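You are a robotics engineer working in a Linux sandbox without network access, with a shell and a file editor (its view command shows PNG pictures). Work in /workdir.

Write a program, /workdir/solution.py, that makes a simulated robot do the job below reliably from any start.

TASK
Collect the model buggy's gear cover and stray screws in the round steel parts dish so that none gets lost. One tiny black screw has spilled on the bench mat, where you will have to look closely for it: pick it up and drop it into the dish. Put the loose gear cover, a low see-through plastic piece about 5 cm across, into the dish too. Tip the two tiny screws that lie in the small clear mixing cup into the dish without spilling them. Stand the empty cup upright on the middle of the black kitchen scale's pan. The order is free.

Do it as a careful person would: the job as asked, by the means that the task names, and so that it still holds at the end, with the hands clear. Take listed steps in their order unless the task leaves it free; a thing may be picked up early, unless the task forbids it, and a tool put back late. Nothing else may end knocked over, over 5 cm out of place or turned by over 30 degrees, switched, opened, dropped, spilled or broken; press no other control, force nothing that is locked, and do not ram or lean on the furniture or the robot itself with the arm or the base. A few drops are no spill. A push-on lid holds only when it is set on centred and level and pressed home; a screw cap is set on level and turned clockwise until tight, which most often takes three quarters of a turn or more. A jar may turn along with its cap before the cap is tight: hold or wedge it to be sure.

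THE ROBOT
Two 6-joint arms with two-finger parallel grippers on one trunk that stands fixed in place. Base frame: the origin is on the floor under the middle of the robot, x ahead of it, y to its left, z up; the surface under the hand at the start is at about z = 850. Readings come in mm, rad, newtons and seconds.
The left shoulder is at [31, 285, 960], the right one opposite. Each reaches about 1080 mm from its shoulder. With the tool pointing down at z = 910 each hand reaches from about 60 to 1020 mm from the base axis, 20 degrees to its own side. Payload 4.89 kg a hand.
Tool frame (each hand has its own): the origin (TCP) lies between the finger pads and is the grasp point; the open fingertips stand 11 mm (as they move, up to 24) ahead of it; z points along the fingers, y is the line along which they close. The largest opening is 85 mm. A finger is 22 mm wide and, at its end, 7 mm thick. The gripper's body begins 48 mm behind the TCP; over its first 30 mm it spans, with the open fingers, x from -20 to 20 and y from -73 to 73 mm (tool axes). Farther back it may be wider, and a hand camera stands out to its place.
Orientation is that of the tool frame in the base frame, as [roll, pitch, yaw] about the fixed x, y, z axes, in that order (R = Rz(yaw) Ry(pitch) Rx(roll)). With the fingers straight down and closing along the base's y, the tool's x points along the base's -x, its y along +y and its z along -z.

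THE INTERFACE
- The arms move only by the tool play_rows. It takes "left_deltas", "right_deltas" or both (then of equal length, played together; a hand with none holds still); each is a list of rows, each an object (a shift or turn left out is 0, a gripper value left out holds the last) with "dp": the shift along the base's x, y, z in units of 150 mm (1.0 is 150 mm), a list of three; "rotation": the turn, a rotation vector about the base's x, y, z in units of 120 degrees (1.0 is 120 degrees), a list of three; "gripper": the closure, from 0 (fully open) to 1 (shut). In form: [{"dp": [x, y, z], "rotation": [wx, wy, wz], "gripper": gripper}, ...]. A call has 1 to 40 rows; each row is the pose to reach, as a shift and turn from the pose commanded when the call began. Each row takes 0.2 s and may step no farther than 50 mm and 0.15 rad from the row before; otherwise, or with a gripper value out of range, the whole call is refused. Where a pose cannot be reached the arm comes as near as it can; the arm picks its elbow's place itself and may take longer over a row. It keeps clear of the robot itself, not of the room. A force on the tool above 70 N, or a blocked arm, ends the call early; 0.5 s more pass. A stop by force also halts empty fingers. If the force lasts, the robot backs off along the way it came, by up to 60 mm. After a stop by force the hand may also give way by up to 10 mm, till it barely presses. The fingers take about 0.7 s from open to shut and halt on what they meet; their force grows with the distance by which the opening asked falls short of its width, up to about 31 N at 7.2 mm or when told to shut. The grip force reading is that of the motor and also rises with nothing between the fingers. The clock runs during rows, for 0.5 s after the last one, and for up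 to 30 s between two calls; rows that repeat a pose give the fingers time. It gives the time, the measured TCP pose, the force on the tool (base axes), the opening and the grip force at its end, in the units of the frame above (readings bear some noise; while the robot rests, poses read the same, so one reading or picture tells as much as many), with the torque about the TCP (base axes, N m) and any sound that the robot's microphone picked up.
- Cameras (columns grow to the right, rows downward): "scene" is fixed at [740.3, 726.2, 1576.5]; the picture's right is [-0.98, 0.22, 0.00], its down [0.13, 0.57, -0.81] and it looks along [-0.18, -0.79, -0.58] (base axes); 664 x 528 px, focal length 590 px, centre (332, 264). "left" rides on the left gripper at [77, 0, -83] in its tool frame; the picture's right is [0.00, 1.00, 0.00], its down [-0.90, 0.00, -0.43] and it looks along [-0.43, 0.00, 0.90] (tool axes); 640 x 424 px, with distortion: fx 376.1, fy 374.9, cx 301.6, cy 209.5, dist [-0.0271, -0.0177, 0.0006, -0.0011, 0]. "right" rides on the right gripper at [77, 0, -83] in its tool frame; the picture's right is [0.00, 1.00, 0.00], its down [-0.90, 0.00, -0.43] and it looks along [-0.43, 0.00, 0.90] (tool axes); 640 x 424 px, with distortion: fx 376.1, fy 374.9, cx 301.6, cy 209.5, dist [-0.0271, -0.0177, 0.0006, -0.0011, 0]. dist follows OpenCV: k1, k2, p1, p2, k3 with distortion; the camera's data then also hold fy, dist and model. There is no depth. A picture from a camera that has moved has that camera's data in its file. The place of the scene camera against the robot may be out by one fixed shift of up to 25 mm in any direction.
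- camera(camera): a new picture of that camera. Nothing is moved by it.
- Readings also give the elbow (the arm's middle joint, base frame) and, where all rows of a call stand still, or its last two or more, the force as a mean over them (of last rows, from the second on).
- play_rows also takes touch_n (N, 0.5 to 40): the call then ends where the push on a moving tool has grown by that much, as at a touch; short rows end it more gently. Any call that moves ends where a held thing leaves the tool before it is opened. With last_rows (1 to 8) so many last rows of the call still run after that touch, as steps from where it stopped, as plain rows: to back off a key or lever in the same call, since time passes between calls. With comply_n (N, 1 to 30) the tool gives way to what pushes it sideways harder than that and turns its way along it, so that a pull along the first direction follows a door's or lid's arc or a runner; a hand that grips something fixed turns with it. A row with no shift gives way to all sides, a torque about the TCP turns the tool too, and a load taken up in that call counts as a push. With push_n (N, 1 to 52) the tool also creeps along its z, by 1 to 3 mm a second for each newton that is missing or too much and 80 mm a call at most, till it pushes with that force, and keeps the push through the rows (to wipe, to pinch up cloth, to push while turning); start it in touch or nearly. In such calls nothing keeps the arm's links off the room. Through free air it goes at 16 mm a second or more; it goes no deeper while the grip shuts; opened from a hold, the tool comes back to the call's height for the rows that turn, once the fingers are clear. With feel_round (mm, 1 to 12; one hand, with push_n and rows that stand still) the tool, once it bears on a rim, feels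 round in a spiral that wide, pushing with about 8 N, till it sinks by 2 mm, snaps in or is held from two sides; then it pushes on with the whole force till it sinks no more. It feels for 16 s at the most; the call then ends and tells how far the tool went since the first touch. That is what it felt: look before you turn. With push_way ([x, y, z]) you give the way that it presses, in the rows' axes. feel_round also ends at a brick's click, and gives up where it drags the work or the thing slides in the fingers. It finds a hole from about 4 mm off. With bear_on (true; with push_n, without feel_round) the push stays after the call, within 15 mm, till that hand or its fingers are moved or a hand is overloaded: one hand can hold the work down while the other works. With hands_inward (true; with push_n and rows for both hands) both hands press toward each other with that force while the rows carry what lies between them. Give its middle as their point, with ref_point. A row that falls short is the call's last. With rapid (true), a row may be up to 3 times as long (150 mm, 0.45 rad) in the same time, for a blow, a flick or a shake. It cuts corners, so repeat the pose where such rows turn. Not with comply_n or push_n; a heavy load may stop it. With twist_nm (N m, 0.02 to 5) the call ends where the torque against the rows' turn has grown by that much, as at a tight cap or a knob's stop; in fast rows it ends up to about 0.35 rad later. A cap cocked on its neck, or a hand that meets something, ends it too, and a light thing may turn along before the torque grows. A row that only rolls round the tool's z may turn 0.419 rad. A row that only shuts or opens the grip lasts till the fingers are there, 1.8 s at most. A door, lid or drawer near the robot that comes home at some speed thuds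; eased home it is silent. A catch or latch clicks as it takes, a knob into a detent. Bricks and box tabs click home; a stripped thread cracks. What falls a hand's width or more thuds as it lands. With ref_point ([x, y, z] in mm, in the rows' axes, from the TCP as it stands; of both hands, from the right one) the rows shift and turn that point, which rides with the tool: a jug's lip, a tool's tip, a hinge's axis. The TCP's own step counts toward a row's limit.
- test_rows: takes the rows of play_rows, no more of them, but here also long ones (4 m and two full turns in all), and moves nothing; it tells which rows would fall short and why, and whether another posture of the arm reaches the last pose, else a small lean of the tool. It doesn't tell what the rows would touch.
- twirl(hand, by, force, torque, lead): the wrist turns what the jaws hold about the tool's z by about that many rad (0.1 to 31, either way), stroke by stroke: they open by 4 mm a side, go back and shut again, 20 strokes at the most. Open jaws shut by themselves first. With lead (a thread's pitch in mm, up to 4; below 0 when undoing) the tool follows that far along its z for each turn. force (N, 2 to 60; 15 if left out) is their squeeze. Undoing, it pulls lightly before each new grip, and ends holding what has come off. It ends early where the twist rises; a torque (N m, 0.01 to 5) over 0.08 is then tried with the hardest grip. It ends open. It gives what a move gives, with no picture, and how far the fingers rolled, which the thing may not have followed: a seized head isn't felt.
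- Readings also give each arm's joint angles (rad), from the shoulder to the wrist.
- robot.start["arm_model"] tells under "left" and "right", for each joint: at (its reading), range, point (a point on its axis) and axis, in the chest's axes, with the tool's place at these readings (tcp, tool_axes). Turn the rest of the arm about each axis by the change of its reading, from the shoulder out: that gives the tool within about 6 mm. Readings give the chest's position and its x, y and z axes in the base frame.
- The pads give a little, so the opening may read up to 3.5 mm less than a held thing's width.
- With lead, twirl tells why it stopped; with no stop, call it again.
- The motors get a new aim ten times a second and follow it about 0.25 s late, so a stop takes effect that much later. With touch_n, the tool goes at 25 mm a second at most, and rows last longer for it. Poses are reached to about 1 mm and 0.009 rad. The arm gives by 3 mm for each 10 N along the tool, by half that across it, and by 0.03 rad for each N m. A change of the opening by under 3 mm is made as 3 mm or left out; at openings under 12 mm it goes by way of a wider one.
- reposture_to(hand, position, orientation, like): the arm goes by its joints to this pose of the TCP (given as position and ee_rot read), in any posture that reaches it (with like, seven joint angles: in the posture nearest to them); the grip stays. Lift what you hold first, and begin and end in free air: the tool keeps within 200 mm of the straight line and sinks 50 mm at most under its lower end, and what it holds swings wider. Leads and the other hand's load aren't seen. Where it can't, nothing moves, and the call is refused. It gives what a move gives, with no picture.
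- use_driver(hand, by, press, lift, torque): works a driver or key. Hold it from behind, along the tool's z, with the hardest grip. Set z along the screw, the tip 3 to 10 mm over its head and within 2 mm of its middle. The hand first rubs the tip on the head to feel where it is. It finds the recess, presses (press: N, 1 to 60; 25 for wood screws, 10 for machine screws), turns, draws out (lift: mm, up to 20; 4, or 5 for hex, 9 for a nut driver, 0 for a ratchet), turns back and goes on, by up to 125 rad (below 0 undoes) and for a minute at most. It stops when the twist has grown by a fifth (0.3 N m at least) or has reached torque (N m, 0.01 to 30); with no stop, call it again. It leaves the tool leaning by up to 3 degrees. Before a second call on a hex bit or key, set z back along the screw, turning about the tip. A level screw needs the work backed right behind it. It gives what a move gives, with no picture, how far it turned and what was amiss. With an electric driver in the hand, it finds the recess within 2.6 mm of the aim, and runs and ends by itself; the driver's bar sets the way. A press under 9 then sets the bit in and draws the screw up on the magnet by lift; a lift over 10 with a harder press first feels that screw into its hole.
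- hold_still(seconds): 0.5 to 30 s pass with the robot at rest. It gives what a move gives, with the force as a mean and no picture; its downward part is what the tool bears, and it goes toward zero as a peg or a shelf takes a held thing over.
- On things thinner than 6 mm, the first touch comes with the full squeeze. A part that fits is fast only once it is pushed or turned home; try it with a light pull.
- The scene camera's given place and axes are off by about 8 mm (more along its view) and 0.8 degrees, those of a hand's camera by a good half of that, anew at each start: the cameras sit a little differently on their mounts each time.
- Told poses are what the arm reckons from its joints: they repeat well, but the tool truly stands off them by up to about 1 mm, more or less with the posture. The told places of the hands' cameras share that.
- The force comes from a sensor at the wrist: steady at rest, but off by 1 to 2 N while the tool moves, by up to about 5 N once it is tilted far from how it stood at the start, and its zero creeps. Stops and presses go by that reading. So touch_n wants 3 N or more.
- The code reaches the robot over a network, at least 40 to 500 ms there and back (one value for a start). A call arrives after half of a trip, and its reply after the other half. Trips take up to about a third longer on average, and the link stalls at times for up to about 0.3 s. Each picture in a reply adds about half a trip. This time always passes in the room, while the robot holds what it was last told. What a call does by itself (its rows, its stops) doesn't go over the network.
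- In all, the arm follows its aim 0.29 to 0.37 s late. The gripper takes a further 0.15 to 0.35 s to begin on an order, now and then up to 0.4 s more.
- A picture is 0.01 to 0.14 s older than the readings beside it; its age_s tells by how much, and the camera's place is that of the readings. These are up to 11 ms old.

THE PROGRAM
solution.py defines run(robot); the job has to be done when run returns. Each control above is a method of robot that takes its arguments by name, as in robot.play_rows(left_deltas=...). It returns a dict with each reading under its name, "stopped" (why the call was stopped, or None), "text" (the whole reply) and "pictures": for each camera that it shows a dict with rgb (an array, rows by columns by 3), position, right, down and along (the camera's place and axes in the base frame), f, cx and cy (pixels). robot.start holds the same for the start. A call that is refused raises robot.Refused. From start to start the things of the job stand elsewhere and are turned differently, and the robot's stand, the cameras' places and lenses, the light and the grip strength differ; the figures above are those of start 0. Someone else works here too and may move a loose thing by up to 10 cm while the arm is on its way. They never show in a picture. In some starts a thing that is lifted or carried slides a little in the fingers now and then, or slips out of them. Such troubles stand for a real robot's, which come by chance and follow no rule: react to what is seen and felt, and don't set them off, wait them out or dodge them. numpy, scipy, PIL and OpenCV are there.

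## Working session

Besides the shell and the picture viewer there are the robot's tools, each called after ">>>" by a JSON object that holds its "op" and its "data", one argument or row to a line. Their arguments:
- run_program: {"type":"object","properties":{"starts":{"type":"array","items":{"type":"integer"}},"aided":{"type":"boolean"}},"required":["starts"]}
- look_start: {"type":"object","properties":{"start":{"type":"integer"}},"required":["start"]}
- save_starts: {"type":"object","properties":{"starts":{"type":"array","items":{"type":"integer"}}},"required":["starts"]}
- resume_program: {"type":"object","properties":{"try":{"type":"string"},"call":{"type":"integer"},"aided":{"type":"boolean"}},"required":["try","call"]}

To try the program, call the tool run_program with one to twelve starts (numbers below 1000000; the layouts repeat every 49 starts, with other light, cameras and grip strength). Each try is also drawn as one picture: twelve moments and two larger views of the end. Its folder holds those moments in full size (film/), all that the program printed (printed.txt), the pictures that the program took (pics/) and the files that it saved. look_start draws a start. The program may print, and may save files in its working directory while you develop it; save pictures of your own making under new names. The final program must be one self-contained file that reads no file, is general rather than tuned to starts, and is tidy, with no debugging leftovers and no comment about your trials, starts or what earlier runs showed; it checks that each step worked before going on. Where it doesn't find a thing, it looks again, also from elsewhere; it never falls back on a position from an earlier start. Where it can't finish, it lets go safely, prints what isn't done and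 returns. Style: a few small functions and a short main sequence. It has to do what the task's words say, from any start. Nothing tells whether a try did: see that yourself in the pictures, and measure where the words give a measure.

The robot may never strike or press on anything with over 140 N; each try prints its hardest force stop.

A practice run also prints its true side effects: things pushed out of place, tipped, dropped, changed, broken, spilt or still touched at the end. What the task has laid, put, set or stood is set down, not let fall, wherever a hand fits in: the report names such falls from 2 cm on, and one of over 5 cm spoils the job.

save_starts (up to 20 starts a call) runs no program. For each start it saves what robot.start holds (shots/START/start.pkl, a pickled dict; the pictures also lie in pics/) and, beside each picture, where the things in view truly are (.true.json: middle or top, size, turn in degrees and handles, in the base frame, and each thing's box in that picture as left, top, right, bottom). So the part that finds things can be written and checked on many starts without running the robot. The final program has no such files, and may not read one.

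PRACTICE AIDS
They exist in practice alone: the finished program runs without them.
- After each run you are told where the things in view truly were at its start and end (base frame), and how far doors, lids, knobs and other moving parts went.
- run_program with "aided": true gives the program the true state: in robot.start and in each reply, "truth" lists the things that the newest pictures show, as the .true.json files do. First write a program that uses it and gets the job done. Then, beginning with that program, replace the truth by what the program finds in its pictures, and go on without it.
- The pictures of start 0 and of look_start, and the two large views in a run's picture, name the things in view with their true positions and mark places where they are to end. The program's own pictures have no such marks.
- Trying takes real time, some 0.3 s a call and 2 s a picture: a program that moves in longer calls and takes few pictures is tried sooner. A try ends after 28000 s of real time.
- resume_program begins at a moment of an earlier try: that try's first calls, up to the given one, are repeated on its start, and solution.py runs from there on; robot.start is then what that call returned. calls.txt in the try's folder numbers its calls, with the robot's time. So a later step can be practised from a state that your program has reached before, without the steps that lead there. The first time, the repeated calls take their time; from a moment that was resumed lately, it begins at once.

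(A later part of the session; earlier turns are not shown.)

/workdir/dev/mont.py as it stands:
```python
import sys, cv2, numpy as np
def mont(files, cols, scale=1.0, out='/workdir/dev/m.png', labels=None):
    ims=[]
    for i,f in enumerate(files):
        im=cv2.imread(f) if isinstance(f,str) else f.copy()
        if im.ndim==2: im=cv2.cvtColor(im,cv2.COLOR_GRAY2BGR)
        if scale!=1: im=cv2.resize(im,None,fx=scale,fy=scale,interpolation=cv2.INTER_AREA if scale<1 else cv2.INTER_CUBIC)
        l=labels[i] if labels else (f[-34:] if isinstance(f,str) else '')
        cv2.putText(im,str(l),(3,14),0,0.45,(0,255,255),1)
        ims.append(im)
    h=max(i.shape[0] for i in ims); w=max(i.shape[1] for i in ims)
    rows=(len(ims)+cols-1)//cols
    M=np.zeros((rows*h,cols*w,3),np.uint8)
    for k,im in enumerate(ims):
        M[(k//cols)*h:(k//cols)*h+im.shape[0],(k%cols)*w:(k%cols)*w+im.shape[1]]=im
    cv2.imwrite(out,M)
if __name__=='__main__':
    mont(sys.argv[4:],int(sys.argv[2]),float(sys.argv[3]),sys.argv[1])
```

View /workdir/dev/m.png

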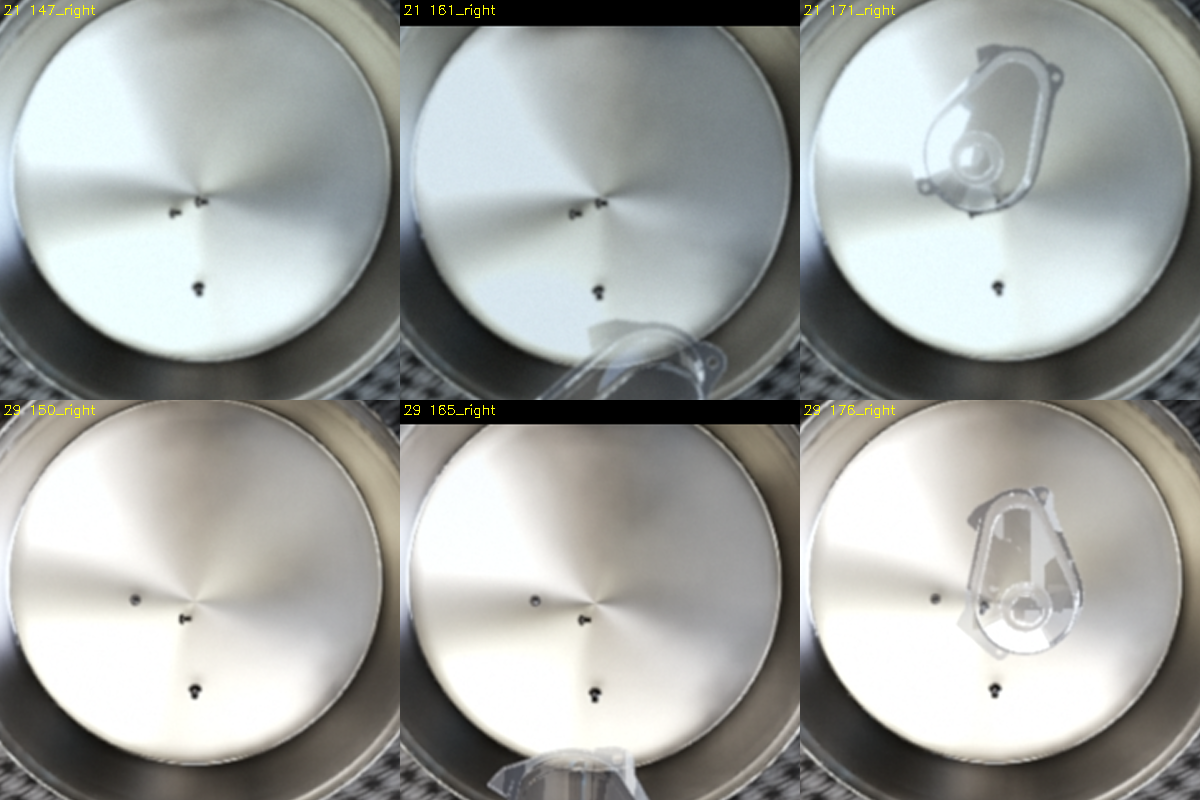

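>>> {"op": "run_program", "data": {
  "starts": [30,31,32,33,34,35,36,37,38]
}}

```text
start 30: the program ran to its end; ended at 327 s after 155 calls; force stops 0; side effects: none; picture: runs/027_start30/film.png
truly, at the start (base frame, mm): steel parts dish middle [619.0, -66.0, 871.0], turned -36.0 degrees; clear gear cover middle [799.0, -150.0, 858.0], turned -13.0 degrees; mixing cup middle [442.0, -118.0, 878.0], turned 154.0 degrees; kitchen scale pan top [558.0, 190.0, 868.0], turned -90.0 degrees; battery pack middle [710.0, -310.0, 858.0], turned -102.0 degrees; kitchen scale tare button middle [454.0, 135.0, 869.0], slid to -0.0 (shut 0.0, open 2.0); brushed motor middle [790.0, -220.0, 866.0], turned -90.0 degrees; battery pack middle [715.0, -380.0, 858.0], turned -10.0 degrees; brushed motor middle [805.0, -275.0, 866.0], turned -90.0 degrees; battery pack middle [780.0, -350.0, 858.0], turned -82.0 degrees
truly, at the end (base frame, mm): steel parts dish middle [619.0, -66.0, 871.0], turned -36.0 degrees; clear gear cover middle [632.0, -77.0, 875.0], turned -32.0 degrees; mixing cup middle [557.0, 190.0, 896.0], turned 154.0 degrees; kitchen scale pan top [558.0, 190.0, 868.0], turned -90.0 degrees
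truly, parts that move: kitchen scale tare button slides from 0 (shut) to 2 (open) mm: -0 at the start, -0 to -0 on the way, -0 at the end; steering knuckle turns from -25 (shut) to 25 (open) degrees: -0 at the start, -0 to -0 on the way, -0 at the end; servo tester switch slides from 0 (shut) to 8 (open) mm: 0 at the start, 0 to 0 on the way, 0 at the end; servo tester knob turns from -70 (shut) to 70 (open) degrees: -0 at the start, -0 to -0 on the way, -0 at the end; front suspension arm turns from -2 (shut) to 11 (open) degrees: -0.1 at the start, -0.1 to -0.1 on the way, -0.1 at the end; tie rod slides from -7 (shut) to 7 (open) mm: -0 at the start, -0 to -0 on the way, -0 at the end; steering bellcrank turns from -25 (shut) to 25 (open) degrees: -0 at the start, -0 to -0 on the way, -0 at the end; steering rack slides from -7 (shut) to 7 (open) mm: -0 at the start, -0 to -0 on the way, -0 at the end

start 31: the program ran to its end; ended at 354 s after 159 calls; force stops 0; side effects: none; picture: runs/027_start31/film.png
truly, at the start (base frame, mm): steel parts dish middle [529.0, -315.0, 871.0], turned 130.0 degrees; clear gear cover middle [1033.0, 209.0, 858.0], turned -96.0 degrees; mixing cup middle [615.0, -85.0, 878.0], turned 4.0 degrees; kitchen scale pan top [558.0, 240.0, 868.0], turned -90.0 degrees; battery pack middle [710.0, -260.0, 858.0], turned -102.0 degrees; battery pack middle [715.0, -330.0, 858.0], turned -10.0 degrees; kitchen scale tare button middle [454.0, 185.0, 869.0], slid to -0.0 (shut 0.0, open 2.0)
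truly, at the end (base frame, mm): motor screw middle [535.0, -336.0, 866.0], turned 30.0 degrees; steel parts dish middle [529.0, -315.0, 871.0], turned 130.0 degrees; clear gear cover middle [533.0, -301.0, 873.0], turned 180.0 degrees; mixing cup middle [560.0, 240.0, 896.0], turned 26.0 degrees; cover screw middle [544.0, -344.0, 865.0], turned -105.0 degrees; cover screw middle [564.0, -326.0, 865.0], turned 51.0 degrees; kitchen scale pan top [558.0, 240.0, 868.0], turned -90.0 degrees
truly, parts that move: kitchen scale tare button slides from 0 (shut) to 2 (open) mm: -0 at the start, -0 to -0 on the way, -0 at the end; front suspension arm turns from -2 (shut) to 11 (open) degrees: -0.1 at the start, -0.1 to -0.1 on the way, -0.1 at the end; front suspension arm turns from -2 (shut) to 11 (open) degrees: -0.1 at the start, -0.1 to -0.1 on the way, -0.1 at the end; tie rod slides from -7 (shut) to 7 (open) mm: -0 at the start, -0 to -0 on the way, -0 at the end; servo tester switch slides from 0 (shut) to 8 (open) mm: 0 at the start, 0 to 0 on the way, 0 at the end; servo tester knob turns from -70 (shut) to 70 (open) degrees: -0 at the start, -0 to -0 on the way, -0 at the end; steering rack slides from -7 (shut) to 7 (open) mm: -0 at the start, -0 to -0 on the way, -0 at the end; steering bellcrank turns from -25 (shut) to 25 (open) degrees: -0 at the start, -0 to -0 on the way, -0 at the end

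start 32: the program ran to its end; ended at 356 s after 159 calls; force stops 0; side effects: none; picture: runs/027_start32/film.png
truly, at the start (base frame, mm): steel parts dish middle [523.0, -159.0, 871.0], turned 70.0 degrees; clear gear cover middle [998.0, 64.0, 858.0], turned 13.0 degrees; mixing cup middle [457.0, 31.0, 878.0], turned 45.0 degrees; kitchen scale pan top [558.0, 240.0, 868.0], turned -90.0 degrees; kitchen scale tare button middle [454.0, 185.0, 869.0], slid to -0.0 (shut 0.0, open 2.0); kitchen scale middle [540.0, 240.0, 859.0], turned -90.0 degrees; battery pack middle [710.0, -260.0, 858.0], turned -102.0 degrees; battery pack middle [715.0, -330.0, 858.0], turned -10.0 degrees; front suspension arm middle [736.0, 264.0, 875.0], turned to -0.1 degrees (shut -2.0, open 11.0); front suspension arm middle [738.0, 187.0, 875.0], turned to -0.1 degrees (shut -2.0, open 11.0); steering knuckle middle [740.0, 159.0, 877.0], turned to -0.0 degrees (shut -25.0, open 25.0); ribbed front wheel middle [740.0, 150.0, 877.0], turned 0.0 degrees; ribbed front wheel middle [738.0, 298.0, 877.0], turned -3.0 degrees; tie rod middle [752.0, 268.0, 877.0], slid to -0.0 (shut -7.0, open 7.0); tie rod middle [755.0, 182.0, 877.0], slid to -0.0 (shut -7.0, open 7.0); steering rack middle [753.0, 226.0, 870.0], slid to -0.0 (shut -7.0, open 7.0)
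truly, at the end (base frame, mm): motor screw middle [541.0, -181.0, 867.0], turned 126.0 degrees; steel parts dish middle [523.0, -159.0, 871.0], turned 70.0 degrees; clear gear cover middle [511.0, -155.0, 873.0], turned -28.0 degrees; mixing cup middle [559.0, 239.0, 896.0], turned 50.0 degrees; cover screw middle [533.0, -218.0, 866.0], turned 127.0 degrees; cover screw middle [524.0, -144.0, 865.0], turned -156.0 degrees; kitchen scale pan top [558.0, 240.0, 868.0], turned -90.0 degrees
truly, parts that move: kitchen scale tare button slides from 0 (shut) to 2 (open) mm: -0 at the start, -0 to -0 on the way, -0 at the end; front suspension arm turns from -2 (shut) to 11 (open) degrees: -0.1 at the start, -0.1 to -0.1 on the way, -0.1 at the end; front suspension arm turns from -2 (shut) to 11 (open) degrees: -0.1 at the start, -0.1 to -0.1 on the way, -0.1 at the end; steering knuckle turns from -25 (shut) to 25 (open) degrees: -0 at the start, -0 to -0 on the way, -0 at the end; tie rod slides from -7 (shut) to 7 (open) mm: -0 at the start, -0 to -0 on the way, -0 at the end; steering rack slides from -7 (shut) to 7 (open) mm: -0 at the start, -0 to -0 on the way, -0 at the end; front suspension arm turns from -2 (shut) to 11 (open) degrees: -0.1 at the start, -0.1 to -0.1 on the way, -0.1 at the end; servo tester switch slides from 0 (shut) to 8 (open) mm: 0 at the start, 0 to 0 on the way, 0 at the end

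start 33: the program ran to its end; ended at 299 s after 155 calls; force stops 0; side effects: none; picture: runs/027_start33/film.png
truly, at the start (base frame, mm): steel parts dish middle [439.0, -440.0, 871.0], turned -147.0 degrees; clear gear cover middle [901.0, -144.0, 858.0], turned 29.0 degrees; mixing cup middle [466.0, -38.0, 878.0], turned 121.0 degrees; kitchen scale pan top [508.0, 140.0, 868.0], turned -90.0 degrees; kitchen scale tare button middle [404.0, 85.0, 869.0], slid to -0.0 (shut 0.0, open 2.0); kitchen scale middle [490.0, 140.0, 859.0], turned -90.0 degrees
truly, at the end (base frame, mm): steel parts dish middle [439.0, -440.0, 871.0], turned -147.0 degrees; clear gear cover middle [442.0, -430.0, 873.0], turned -69.0 degrees; mixing cup middle [509.0, 140.0, 896.0], turned 128.0 degrees; kitchen scale pan top [508.0, 140.0, 868.0], turned -90.0 degrees
truly, parts that move: kitchen scale tare button slides from 0 (shut) to 2 (open) mm: -0 at the start, -0 to -0 on the way, -0 at the end; servo tester switch slides from 0 (shut) to 8 (open) mm: 0 at the start, 0 to 0 on the way, 0 at the end; servo tester knob turns from -70 (shut) to 70 (open) degrees: -0 at the start, -0 to -0 on the way, -0 at the end; front suspension arm turns from -2 (shut) to 11 (open) degrees: -0.1 at the start, -0.1 to -0.1 on the way, -0.1 at the end; tie rod slides from -7 (shut) to 7 (open) mm: -0 at the start, -0 to -0 on the way, -0 at the end; pit stand turntable turns from 0 (shut) to 360 (open) degrees: 30 at the start, 30 to 30 on the way, 30 at the end; steering bellcrank turns from -25 (shut) to 25 (open) degrees: -0 at the start, -0 to -0 on the way, -0 at the end; steering bellcrank turns from -25 (shut) to 25 (open) degrees: -0 at the start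, -0 to -0 on the way, -0 at the end

start 34: the program ran to its end; ended at 1922 s after 825 calls; force stops 1, the hardest at 70 N; side effects: none; picture: runs/027_start34/film.png
truly, at the start (base frame, mm): steel parts dish middle [580.0, -423.0, 871.0], turned -138.0 degrees; clear gear cover middle [796.0, 30.0, 858.0], turned -39.0 degrees; mixing cup middle [548.0, 60.0, 878.0], turned -131.0 degrees; kitchen scale pan top [608.0, 190.0, 868.0], turned -90.0 degrees; kitchen scale tare button middle [504.0, 135.0, 869.0], slid to -0.0 (shut 0.0, open 2.0); kitchen scale middle [590.0, 190.0, 859.0], turned -90.0 degrees; front suspension arm middle [786.0, 214.0, 875.0], turned to -0.1 degrees (shut -2.0, open 11.0); front suspension arm middle [788.0, 137.0, 875.0], turned to -0.1 degrees (shut -2.0, open 11.0); ribbed front wheel middle [788.0, 248.0, 877.0], turned -3.0 degrees; steering knuckle middle [790.0, 109.0, 877.0], turned to -0.0 degrees (shut -25.0, open 25.0); ribbed front wheel middle [790.0, 100.0, 877.0], turned 0.0 degrees; steering bellcrank middle [814.0, 186.0, 872.0], turned to -0.0 degrees (shut -25.0, open 25.0); steering bellcrank middle [815.0, 166.0, 872.0], turned to -0.0 degrees (shut -25.0, open 25.0); drag link middle [829.0, 157.0, 879.0], slid to -0.0 (shut -6.0, open 6.0); battery pack middle [760.0, -310.0, 858.0], turned -102.0 degrees; servo horn middle [839.0, 165.0, 873.0], turned to -0.0 degrees (shut -30.0, open 30.0)
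truly, at the end (base frame, mm): steel parts dish middle [580.0, -423.0, 871.0], turned -138.0 degrees; clear gear cover middle [580.0, -409.0, 873.0], turned -99.0 degrees; mixing cup middle [609.0, 192.0, 896.0], turned -158.0 degrees; kitchen scale pan top [608.0, 190.0, 868.0], turned -90.0 degrees
truly, parts that move: kitchen scale tare button slides from 0 (shut) to 2 (open) mm: -0 at the start, -0 to -0 on the way, -0 at the end; front suspension arm turns from -2 (shut) to 11 (open) degrees: -0.1 at the start, -0.1 to -0.1 on the way, -0.1 at the end; front suspension arm turns from -2 (shut) to 11 (open) degrees: -0.1 at the start, -0.1 to -0.1 on the way, -0.1 at the end; steering knuckle turns from -25 (shut) to 25 (open) degrees: -0 at the start, -0 to -0 on the way, -0 at the end; steering bellcrank turns from -25 (shut) to 25 (open) degrees: -0 at the start, -0 to -0 on the way, -0 at the end; steering bellcrank turns from -25 (shut) to 25 (open) degrees: -0 at the start, -0 to -0 on the way, -0 at the end; drag link slides from -6 (shut) to 6 (open) mm: -0 at the start, -0 to -0 on the way, -0 at the end; servo horn turns from -30 (shut) to 30 (open) degrees: -0 at the start, -0 to -0 on the way, -0 at the end
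collect_screw: stopped in row 3 (right hand): the held thing left the tool; the commanded pose is now the measured one
collect_screw: the fingers have no sound hold of the screw
collect_screw: stopped in row 3 (right hand): the force on the tool passed its limit at 70 N (the readings are from after the stop); the commanded pose is now the measured one
collect_screw: the fingers have no sound hold of the screw
collect_screw: the fingers have no sound hold of the screw
collect_screw: the spilled screw was not found
collect_screw: the arm cannot reach its place
collect_screw: the spilled screw was not found
collect_screw: the arm cannot reach its place
collect_screw: the fingers have no sound hold of the screw
collect_screw: the spilled screw was not found
collect_screw: the arm cannot reach its place
collect_screw: the arm cannot reach its place
collect_screw: the arm cannot reach its place
Not done: collect_screw.
Only 2 screws can be told apart in the dish, but none is seen on the mat.

start 35: the program ran to its end; ended at 442 s after 217 calls; force stops 0; side effects: none; picture: runs/027_start35/film.png
truly, at the start (base frame, mm): steel parts dish middle [570.0, -373.0, 871.0], turned -101.0 degrees; clear gear cover middle [999.0, -181.0, 858.0], turned -151.0 degrees; mixing cup middle [489.0, -134.0, 878.0], turned 154.0 degrees; kitchen scale pan top [608.0, 140.0, 868.0], turned -90.0 degrees; kitchen scale tare button middle [504.0, 85.0, 869.0], slid to -0.0 (shut 0.0, open 2.0); battery pack middle [760.0, -360.0, 858.0], turned -102.0 degrees; battery pack middle [765.0, -430.0, 858.0], turned -10.0 degrees
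truly, at the end (base frame, mm): steel parts dish middle [570.0, -373.0, 871.0], turned -101.0 degrees; mixing cup middle [609.0, 141.0, 896.0], turned 172.0 degrees; kitchen scale pan top [608.0, 140.0, 868.0], turned -90.0 degrees
truly, parts that move: kitchen scale tare button slides from 0 (shut) to 2 (open) mm: -0 at the start, -0 to -0 on the way, -0 at the end; servo tester switch slides from 0 (shut) to 8 (open) mm: 0 at the start, 0 to 0 on the way, 0 at the end; servo tester knob turns from -70 (shut) to 70 (open) degrees: -0 at the start, -0 to -0 on the way, -0 at the end; front suspension arm turns from -2 (shut) to 11 (open) degrees: -0.1 at the start, -0.1 to -0.1 on the way, -0.1 at the end; tie rod slides from -7 (shut) to 7 (open) mm: -0 at the start, -0 to -0 on the way, -0 at the end; steering bellcrank turns from -25 (shut) to 25 (open) degrees: -0 at the start, -0 to -0 on the way, -0 at the end; steering rack slides from -7 (shut) to 7 (open) mm: -0 at the start, -0 to -0 on the way, -0 at the end; pit stand turntable turns from 0 (shut) to 360 (open) degrees: 30 at the start, 30 to 30 on the way, 30 at the end
collect_screw: the fingers have no sound hold of the screw
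collect_screw: the fingers have no sound hold of the screw
collect_screw: the screw slipped out of the fingers
collect_screw: stopped in row 3 (right hand): the held thing left the tool; the commanded pose is now the measured one
collect_cover: the cover slipped out of the fingers

start 36: the program ran to its end; ended at 366 s after 155 calls; force stops 0; side effects: none; picture: runs/027_start36/film.png
truly, at the start (base frame, mm): steel parts dish middle [495.0, -199.0, 871.0], turned 66.0 degrees; clear gear cover middle [847.0, -149.0, 858.0], turned 104.0 degrees; mixing cup middle [441.0, 53.0, 878.0], turned -39.0 degrees; kitchen scale pan top [558.0, 190.0, 868.0], turned -90.0 degrees; kitchen scale middle [540.0, 190.0, 859.0], turned -90.0 degrees; kitchen scale tare button middle [454.0, 135.0, 869.0], slid to -0.0 (shut 0.0, open 2.0); front suspension arm middle [736.0, 214.0, 875.0], turned to -0.1 degrees (shut -2.0, open 11.0); steering knuckle middle [738.0, 241.0, 877.0], turned to -0.0 degrees (shut -25.0, open 25.0); ribbed front wheel middle [738.0, 248.0, 877.0], turned -3.0 degrees; front suspension arm middle [738.0, 137.0, 875.0], turned to -0.1 degrees (shut -2.0, open 11.0); tie rod middle [752.0, 218.0, 877.0], slid to -0.0 (shut -7.0, open 7.0); steering knuckle middle [740.0, 109.0, 877.0], turned to -0.0 degrees (shut -25.0, open 25.0); steering rack middle [753.0, 176.0, 870.0], slid to -0.0 (shut -7.0, open 7.0); ribbed front wheel middle [740.0, 100.0, 877.0], turned 0.0 degrees; tie rod middle [755.0, 132.0, 877.0], slid to -0.0 (shut -7.0, open 7.0); steering bellcrank middle [764.0, 186.0, 872.0], turned to -0.0 degrees (shut -25.0, open 25.0)
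truly, at the end (base frame, mm): steel parts dish middle [495.0, -199.0, 871.0], turned 66.0 degrees; clear gear cover middle [504.0, -213.0, 873.0], turned 171.0 degrees; mixing cup middle [559.0, 193.0, 896.0], turned -39.0 degrees; kitchen scale pan top [558.0, 190.0, 868.0], turned -90.0 degrees
truly, parts that move: kitchen scale tare button slides from 0 (shut) to 2 (open) mm: -0 at the start, -0 to -0 on the way, -0 at the end; front suspension arm turns from -2 (shut) to 11 (open) degrees: -0.1 at the start, -0.1 to -0.1 on the way, -0.1 at the end; steering knuckle turns from -25 (shut) to 25 (open) degrees: -0 at the start, -0 to -0 on the way, -0 at the end; front suspension arm turns from -2 (shut) to 11 (open) degrees: -0.1 at the start, -0.1 to -0.1 on the way, -0.1 at the end; tie rod slides from -7 (shut) to 7 (open) mm: -0 at the start, -0 to -0 on the way, -0 at the end; steering knuckle turns from -25 (shut) to 25 (open) degrees: -0 at the start, -0 to -0 on the way, -0 at the end; steering rack slides from -7 (shut) to 7 (open) mm: -0 at the start, -0 to -0 on the way, -0 at the end; steering bellcrank turns from -25 (shut) to 25 (open) degrees: -0 at the start, -0 to -0 on the way, -0 at the end

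start 37: the program ran to its end; ended at 434 s after 214 calls; force stops 0; side effects: none; picture: runs/027_start37/film.png
truly, at the start (base frame, mm): steel parts dish middle [494.0, -265.0, 871.0], turned 97.0 degrees; clear gear cover middle [1046.0, -167.0, 858.0], turned 136.0 degrees; mixing cup middle [423.0, -133.0, 878.0], turned 111.0 degrees; kitchen scale pan top [558.0, 190.0, 868.0], turned -90.0 degrees; kitchen scale tare button middle [454.0, 135.0, 869.0], slid to -0.0 (shut 0.0, open 2.0); kitchen scale middle [540.0, 190.0, 859.0], turned -90.0 degrees; ribbed front wheel middle [740.0, 100.0, 877.0], turned 0.0 degrees; front suspension arm middle [738.0, 137.0, 875.0], turned to -0.1 degrees (shut -2.0, open 11.0); battery pack middle [710.0, -310.0, 858.0], turned -102.0 degrees; tie rod middle [755.0, 132.0, 877.0], slid to -0.0 (shut -7.0, open 7.0); battery pack middle [715.0, -380.0, 858.0], turned -10.0 degrees; front suspension arm middle [736.0, 214.0, 875.0], turned to -0.1 degrees (shut -2.0, open 11.0); steering bellcrank middle [765.0, 166.0, 872.0], turned to -0.0 degrees (shut -25.0, open 25.0); drag link middle [778.0, 158.0, 879.0], slid to -0.0 (shut -6.0, open 6.0); tie rod middle [752.0, 219.0, 877.0], slid to -0.0 (shut -7.0, open 7.0); steering bellcrank middle [764.0, 186.0, 872.0], turned to -0.0 degrees (shut -25.0, open 25.0)
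truly, at the end (base frame, mm): steel parts dish middle [494.0, -265.0, 871.0], turned 97.0 degrees; clear gear cover middle [486.0, -255.0, 873.0], turned 167.0 degrees; mixing cup middle [556.0, 190.0, 896.0], turned 140.0 degrees; kitchen scale pan top [558.0, 190.0, 868.0], turned -90.0 degrees
truly, parts that move: kitchen scale tare button slides from 0 (shut) to 2 (open) mm: -0 at the start, -0 to -0 on the way, -0 at the end; front suspension arm turns from -2 (shut) to 11 (open) degrees: -0.1 at the start, -0.1 to -0.1 on the way, -0.1 at the end; tie rod slides from -7 (shut) to 7 (open) mm: -0 at the start, -0 to -0 on the way, -0 at the end; front suspension arm turns from -2 (shut) to 11 (open) degrees: -0.1 at the start, -0.1 to -0.1 on the way, -0.1 at the end; steering bellcrank turns from -25 (shut) to 25 (open) degrees: -0 at the start, -0 to -0 on the way, -0 at the end; drag link slides from -6 (shut) to 6 (open) mm: -0 at the start, -0 to -0 on the way, -0 at the end; steering bellcrank turns from -25 (shut) to 25 (open) degrees: -0 at the start, -0 to -0 on the way, -0 at the end; servo tester switch slides from 0 (shut) to 8 (open) mm: 0 at the start, 0 to 0 on the way, 0 at the end
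empty_cup: the cup does not stand empty on the middle of the pan

start 38: the program ran to its end; ended at 459 s after 232 calls; force stops 0; side effects: none; picture: runs/027_start38/film.png
truly, at the start (base frame, mm): steel parts dish middle [492.0, -351.0, 871.0], turned 15.0 degrees; clear gear cover middle [1016.0, -70.0, 858.0], turned 33.0 degrees; mixing cup middle [608.0, 20.0, 878.0], turned -34.0 degrees; kitchen scale pan top [558.0, 190.0, 868.0], turned -90.0 degrees; battery pack middle [715.0, -380.0, 858.0], turned -10.0 degrees; kitchen scale tare button middle [454.0, 135.0, 869.0], slid to -0.0 (shut 0.0, open 2.0); battery pack middle [710.0, -310.0, 858.0], turned -102.0 degrees; battery pack middle [780.0, -350.0, 858.0], turned -82.0 degrees; kitchen scale middle [540.0, 190.0, 859.0], turned -90.0 degrees
truly, at the end (base frame, mm): steel parts dish middle [492.0, -351.0, 871.0], turned 15.0 degrees; clear gear cover middle [488.0, -355.0, 873.0], turned -17.0 degrees; mixing cup middle [557.0, 190.0, 896.0], turned -29.0 degrees; kitchen scale pan top [558.0, 190.0, 868.0], turned -90.0 degrees
truly, parts that move: kitchen scale tare button slides from 0 (shut) to 2 (open) mm: -0 at the start, -0 to -0 on the way, -0 at the end; servo tester switch slides from 0 (shut) to 8 (open) mm: 0 at the start, 0 to 0 on the way, 0 at the end; servo tester knob turns from -70 (shut) to 70 (open) degrees: -0 at the start, -0 to -0 on the way, -0 at the end; front suspension arm turns from -2 (shut) to 11 (open) degrees: -0.1 at the start, -0.1 to -0.1 on the way, -0.1 at the end; tie rod slides from -7 (shut) to 7 (open) mm: -0 at the start, -0 to -0 on the way, -0 at the end; steering bellcrank turns from -25 (shut) to 25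 (open) degrees: -0 at the start, -0 to -0 on the way, -0 at the end; steering bellcrank turns from -25 (shut) to 25 (open) degrees: -0 at the start, -0 to -0 on the way, -0 at the end; front suspension arm turns from -2 (shut) to 11 (open) degrees: -0.1 at the start, -0.1 to -0.1 on the way, -0.1 at the end
empty_cup: the cup does not stand empty on the middle of the pan
collect_cover: the cover slipped out of the fingers
```

```bash
cd /workdir; ls runs | tail -30; cmp dev/sol.py solution.py; cat dev/endview.py; cat dev/endzoom.py
```

```text
025_start102
025_start103
025_start104
025_start105
025_start107
025_start108
025_start110
025_start112
025_start114
025_start98
025_start99
026_start20
026_start21
026_start22
026_start23
026_start24
026_start25
026_start26
026_start27
026_start28
026_start29
027_start30
027_start31
027_start32
027_start33
027_start34
027_start35
027_start36
027_start37
027_start38
# endview.py RUN start:dishx,dishy ...  -> last good pictures of the dish and the last picture (cup), from the run's own pics
import sys,glob,json,cv2,numpy as np
sys.path.insert(0,'/workdir/dev')
from mont import mont
run=sys.argv[1]; ims=[]; lab=[]
for a in sys.argv[2:]:
    s,xy=a.split(':'); d=np.array([*map(float,xy.split(',')),864])
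    fs=sorted(f for f in glob.glob(f'/workdir/runs/{run}_start{s}/pics/*.json') if 'scene' not in f and 'true' not in f)
    def crop(f,p,r,size):
        c=json.load(open(f)); A=np.array([c['right'],c['down'],c['along']]); q=A@(p-c['position'])
        u,v=q[0]/q[2]*c['f']+c['cx'],q[1]/q[2]*c['f']+c['cy']; R=r*c['f']/q[2]
        if q[2]<50 or q[2]>300 or abs(u-c['cx'])>70 or not 60<v<260: return None
        k=size/(2*R); return cv2.warpAffine(cv2.imread(f[:-4]+'png'),np.array([[k,0,size/2-k*u],[0,k,size/2-k*v]]),(size,size),flags=cv2.INTER_CUBIC)
    for f in fs[::-1]:
        im=crop(f,d,72,290)
        if im is not None: ims.append(im); lab.append(f'{s} {f[-14:-5]}'); break
    last=cv2.imread(fs[-1][:-4]+'png')[40:250,250:355]; ims[-1]=np.hstack([ims[-1],cv2.resize(last,(105,210)).__class__ and np.pad(last,((40,40),(0,0),(0,0)))])
mont(ims,3,1.0,labels=lab)
import sys,glob,json,cv2,numpy as np
sys.path.insert(0,'/workdir/dev')
from mont import mont
run=sys.argv[1]; ims=[]; lab=[]
for a in sys.argv[2:]:
    s,xy=a.split(':'); d=np.array([*map(float,xy.split(',')),864]); got=[]
    for f in sorted(f for f in glob.glob(f'/workdir/runs/{run}_start{s}/pics/*.json') if 'scene' not in f and 'true' not in f):
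        c=json.load(open(f)); A=np.array([c['right'],c['down'],c['along']]); q=A@(d-c['position'])
        u,v=q[0]/q[2]*c['f']+c['cx'],q[1]/q[2]*c['f']+c['cy']; R=66*c['f']/q[2]; size=400
        if q[2]<50 or q[2]>300 or abs(u-c['cx'])>70 or not 60<v<260: continue
        k=size/(2*R); got.append((cv2.warpAffine(cv2.imread(f[:-4]+'png'),np.array([[k,0,size/2-k*u],[0,k,size/2-k*v]]),(size,size),flags=cv2.INTER_CUBIC),f'{s} {f[-14:-5]}'))
    for im,l in got[-3:]: ims.append(im); lab.append(l)
mont(ims,3,1.0,labels=lab)
```

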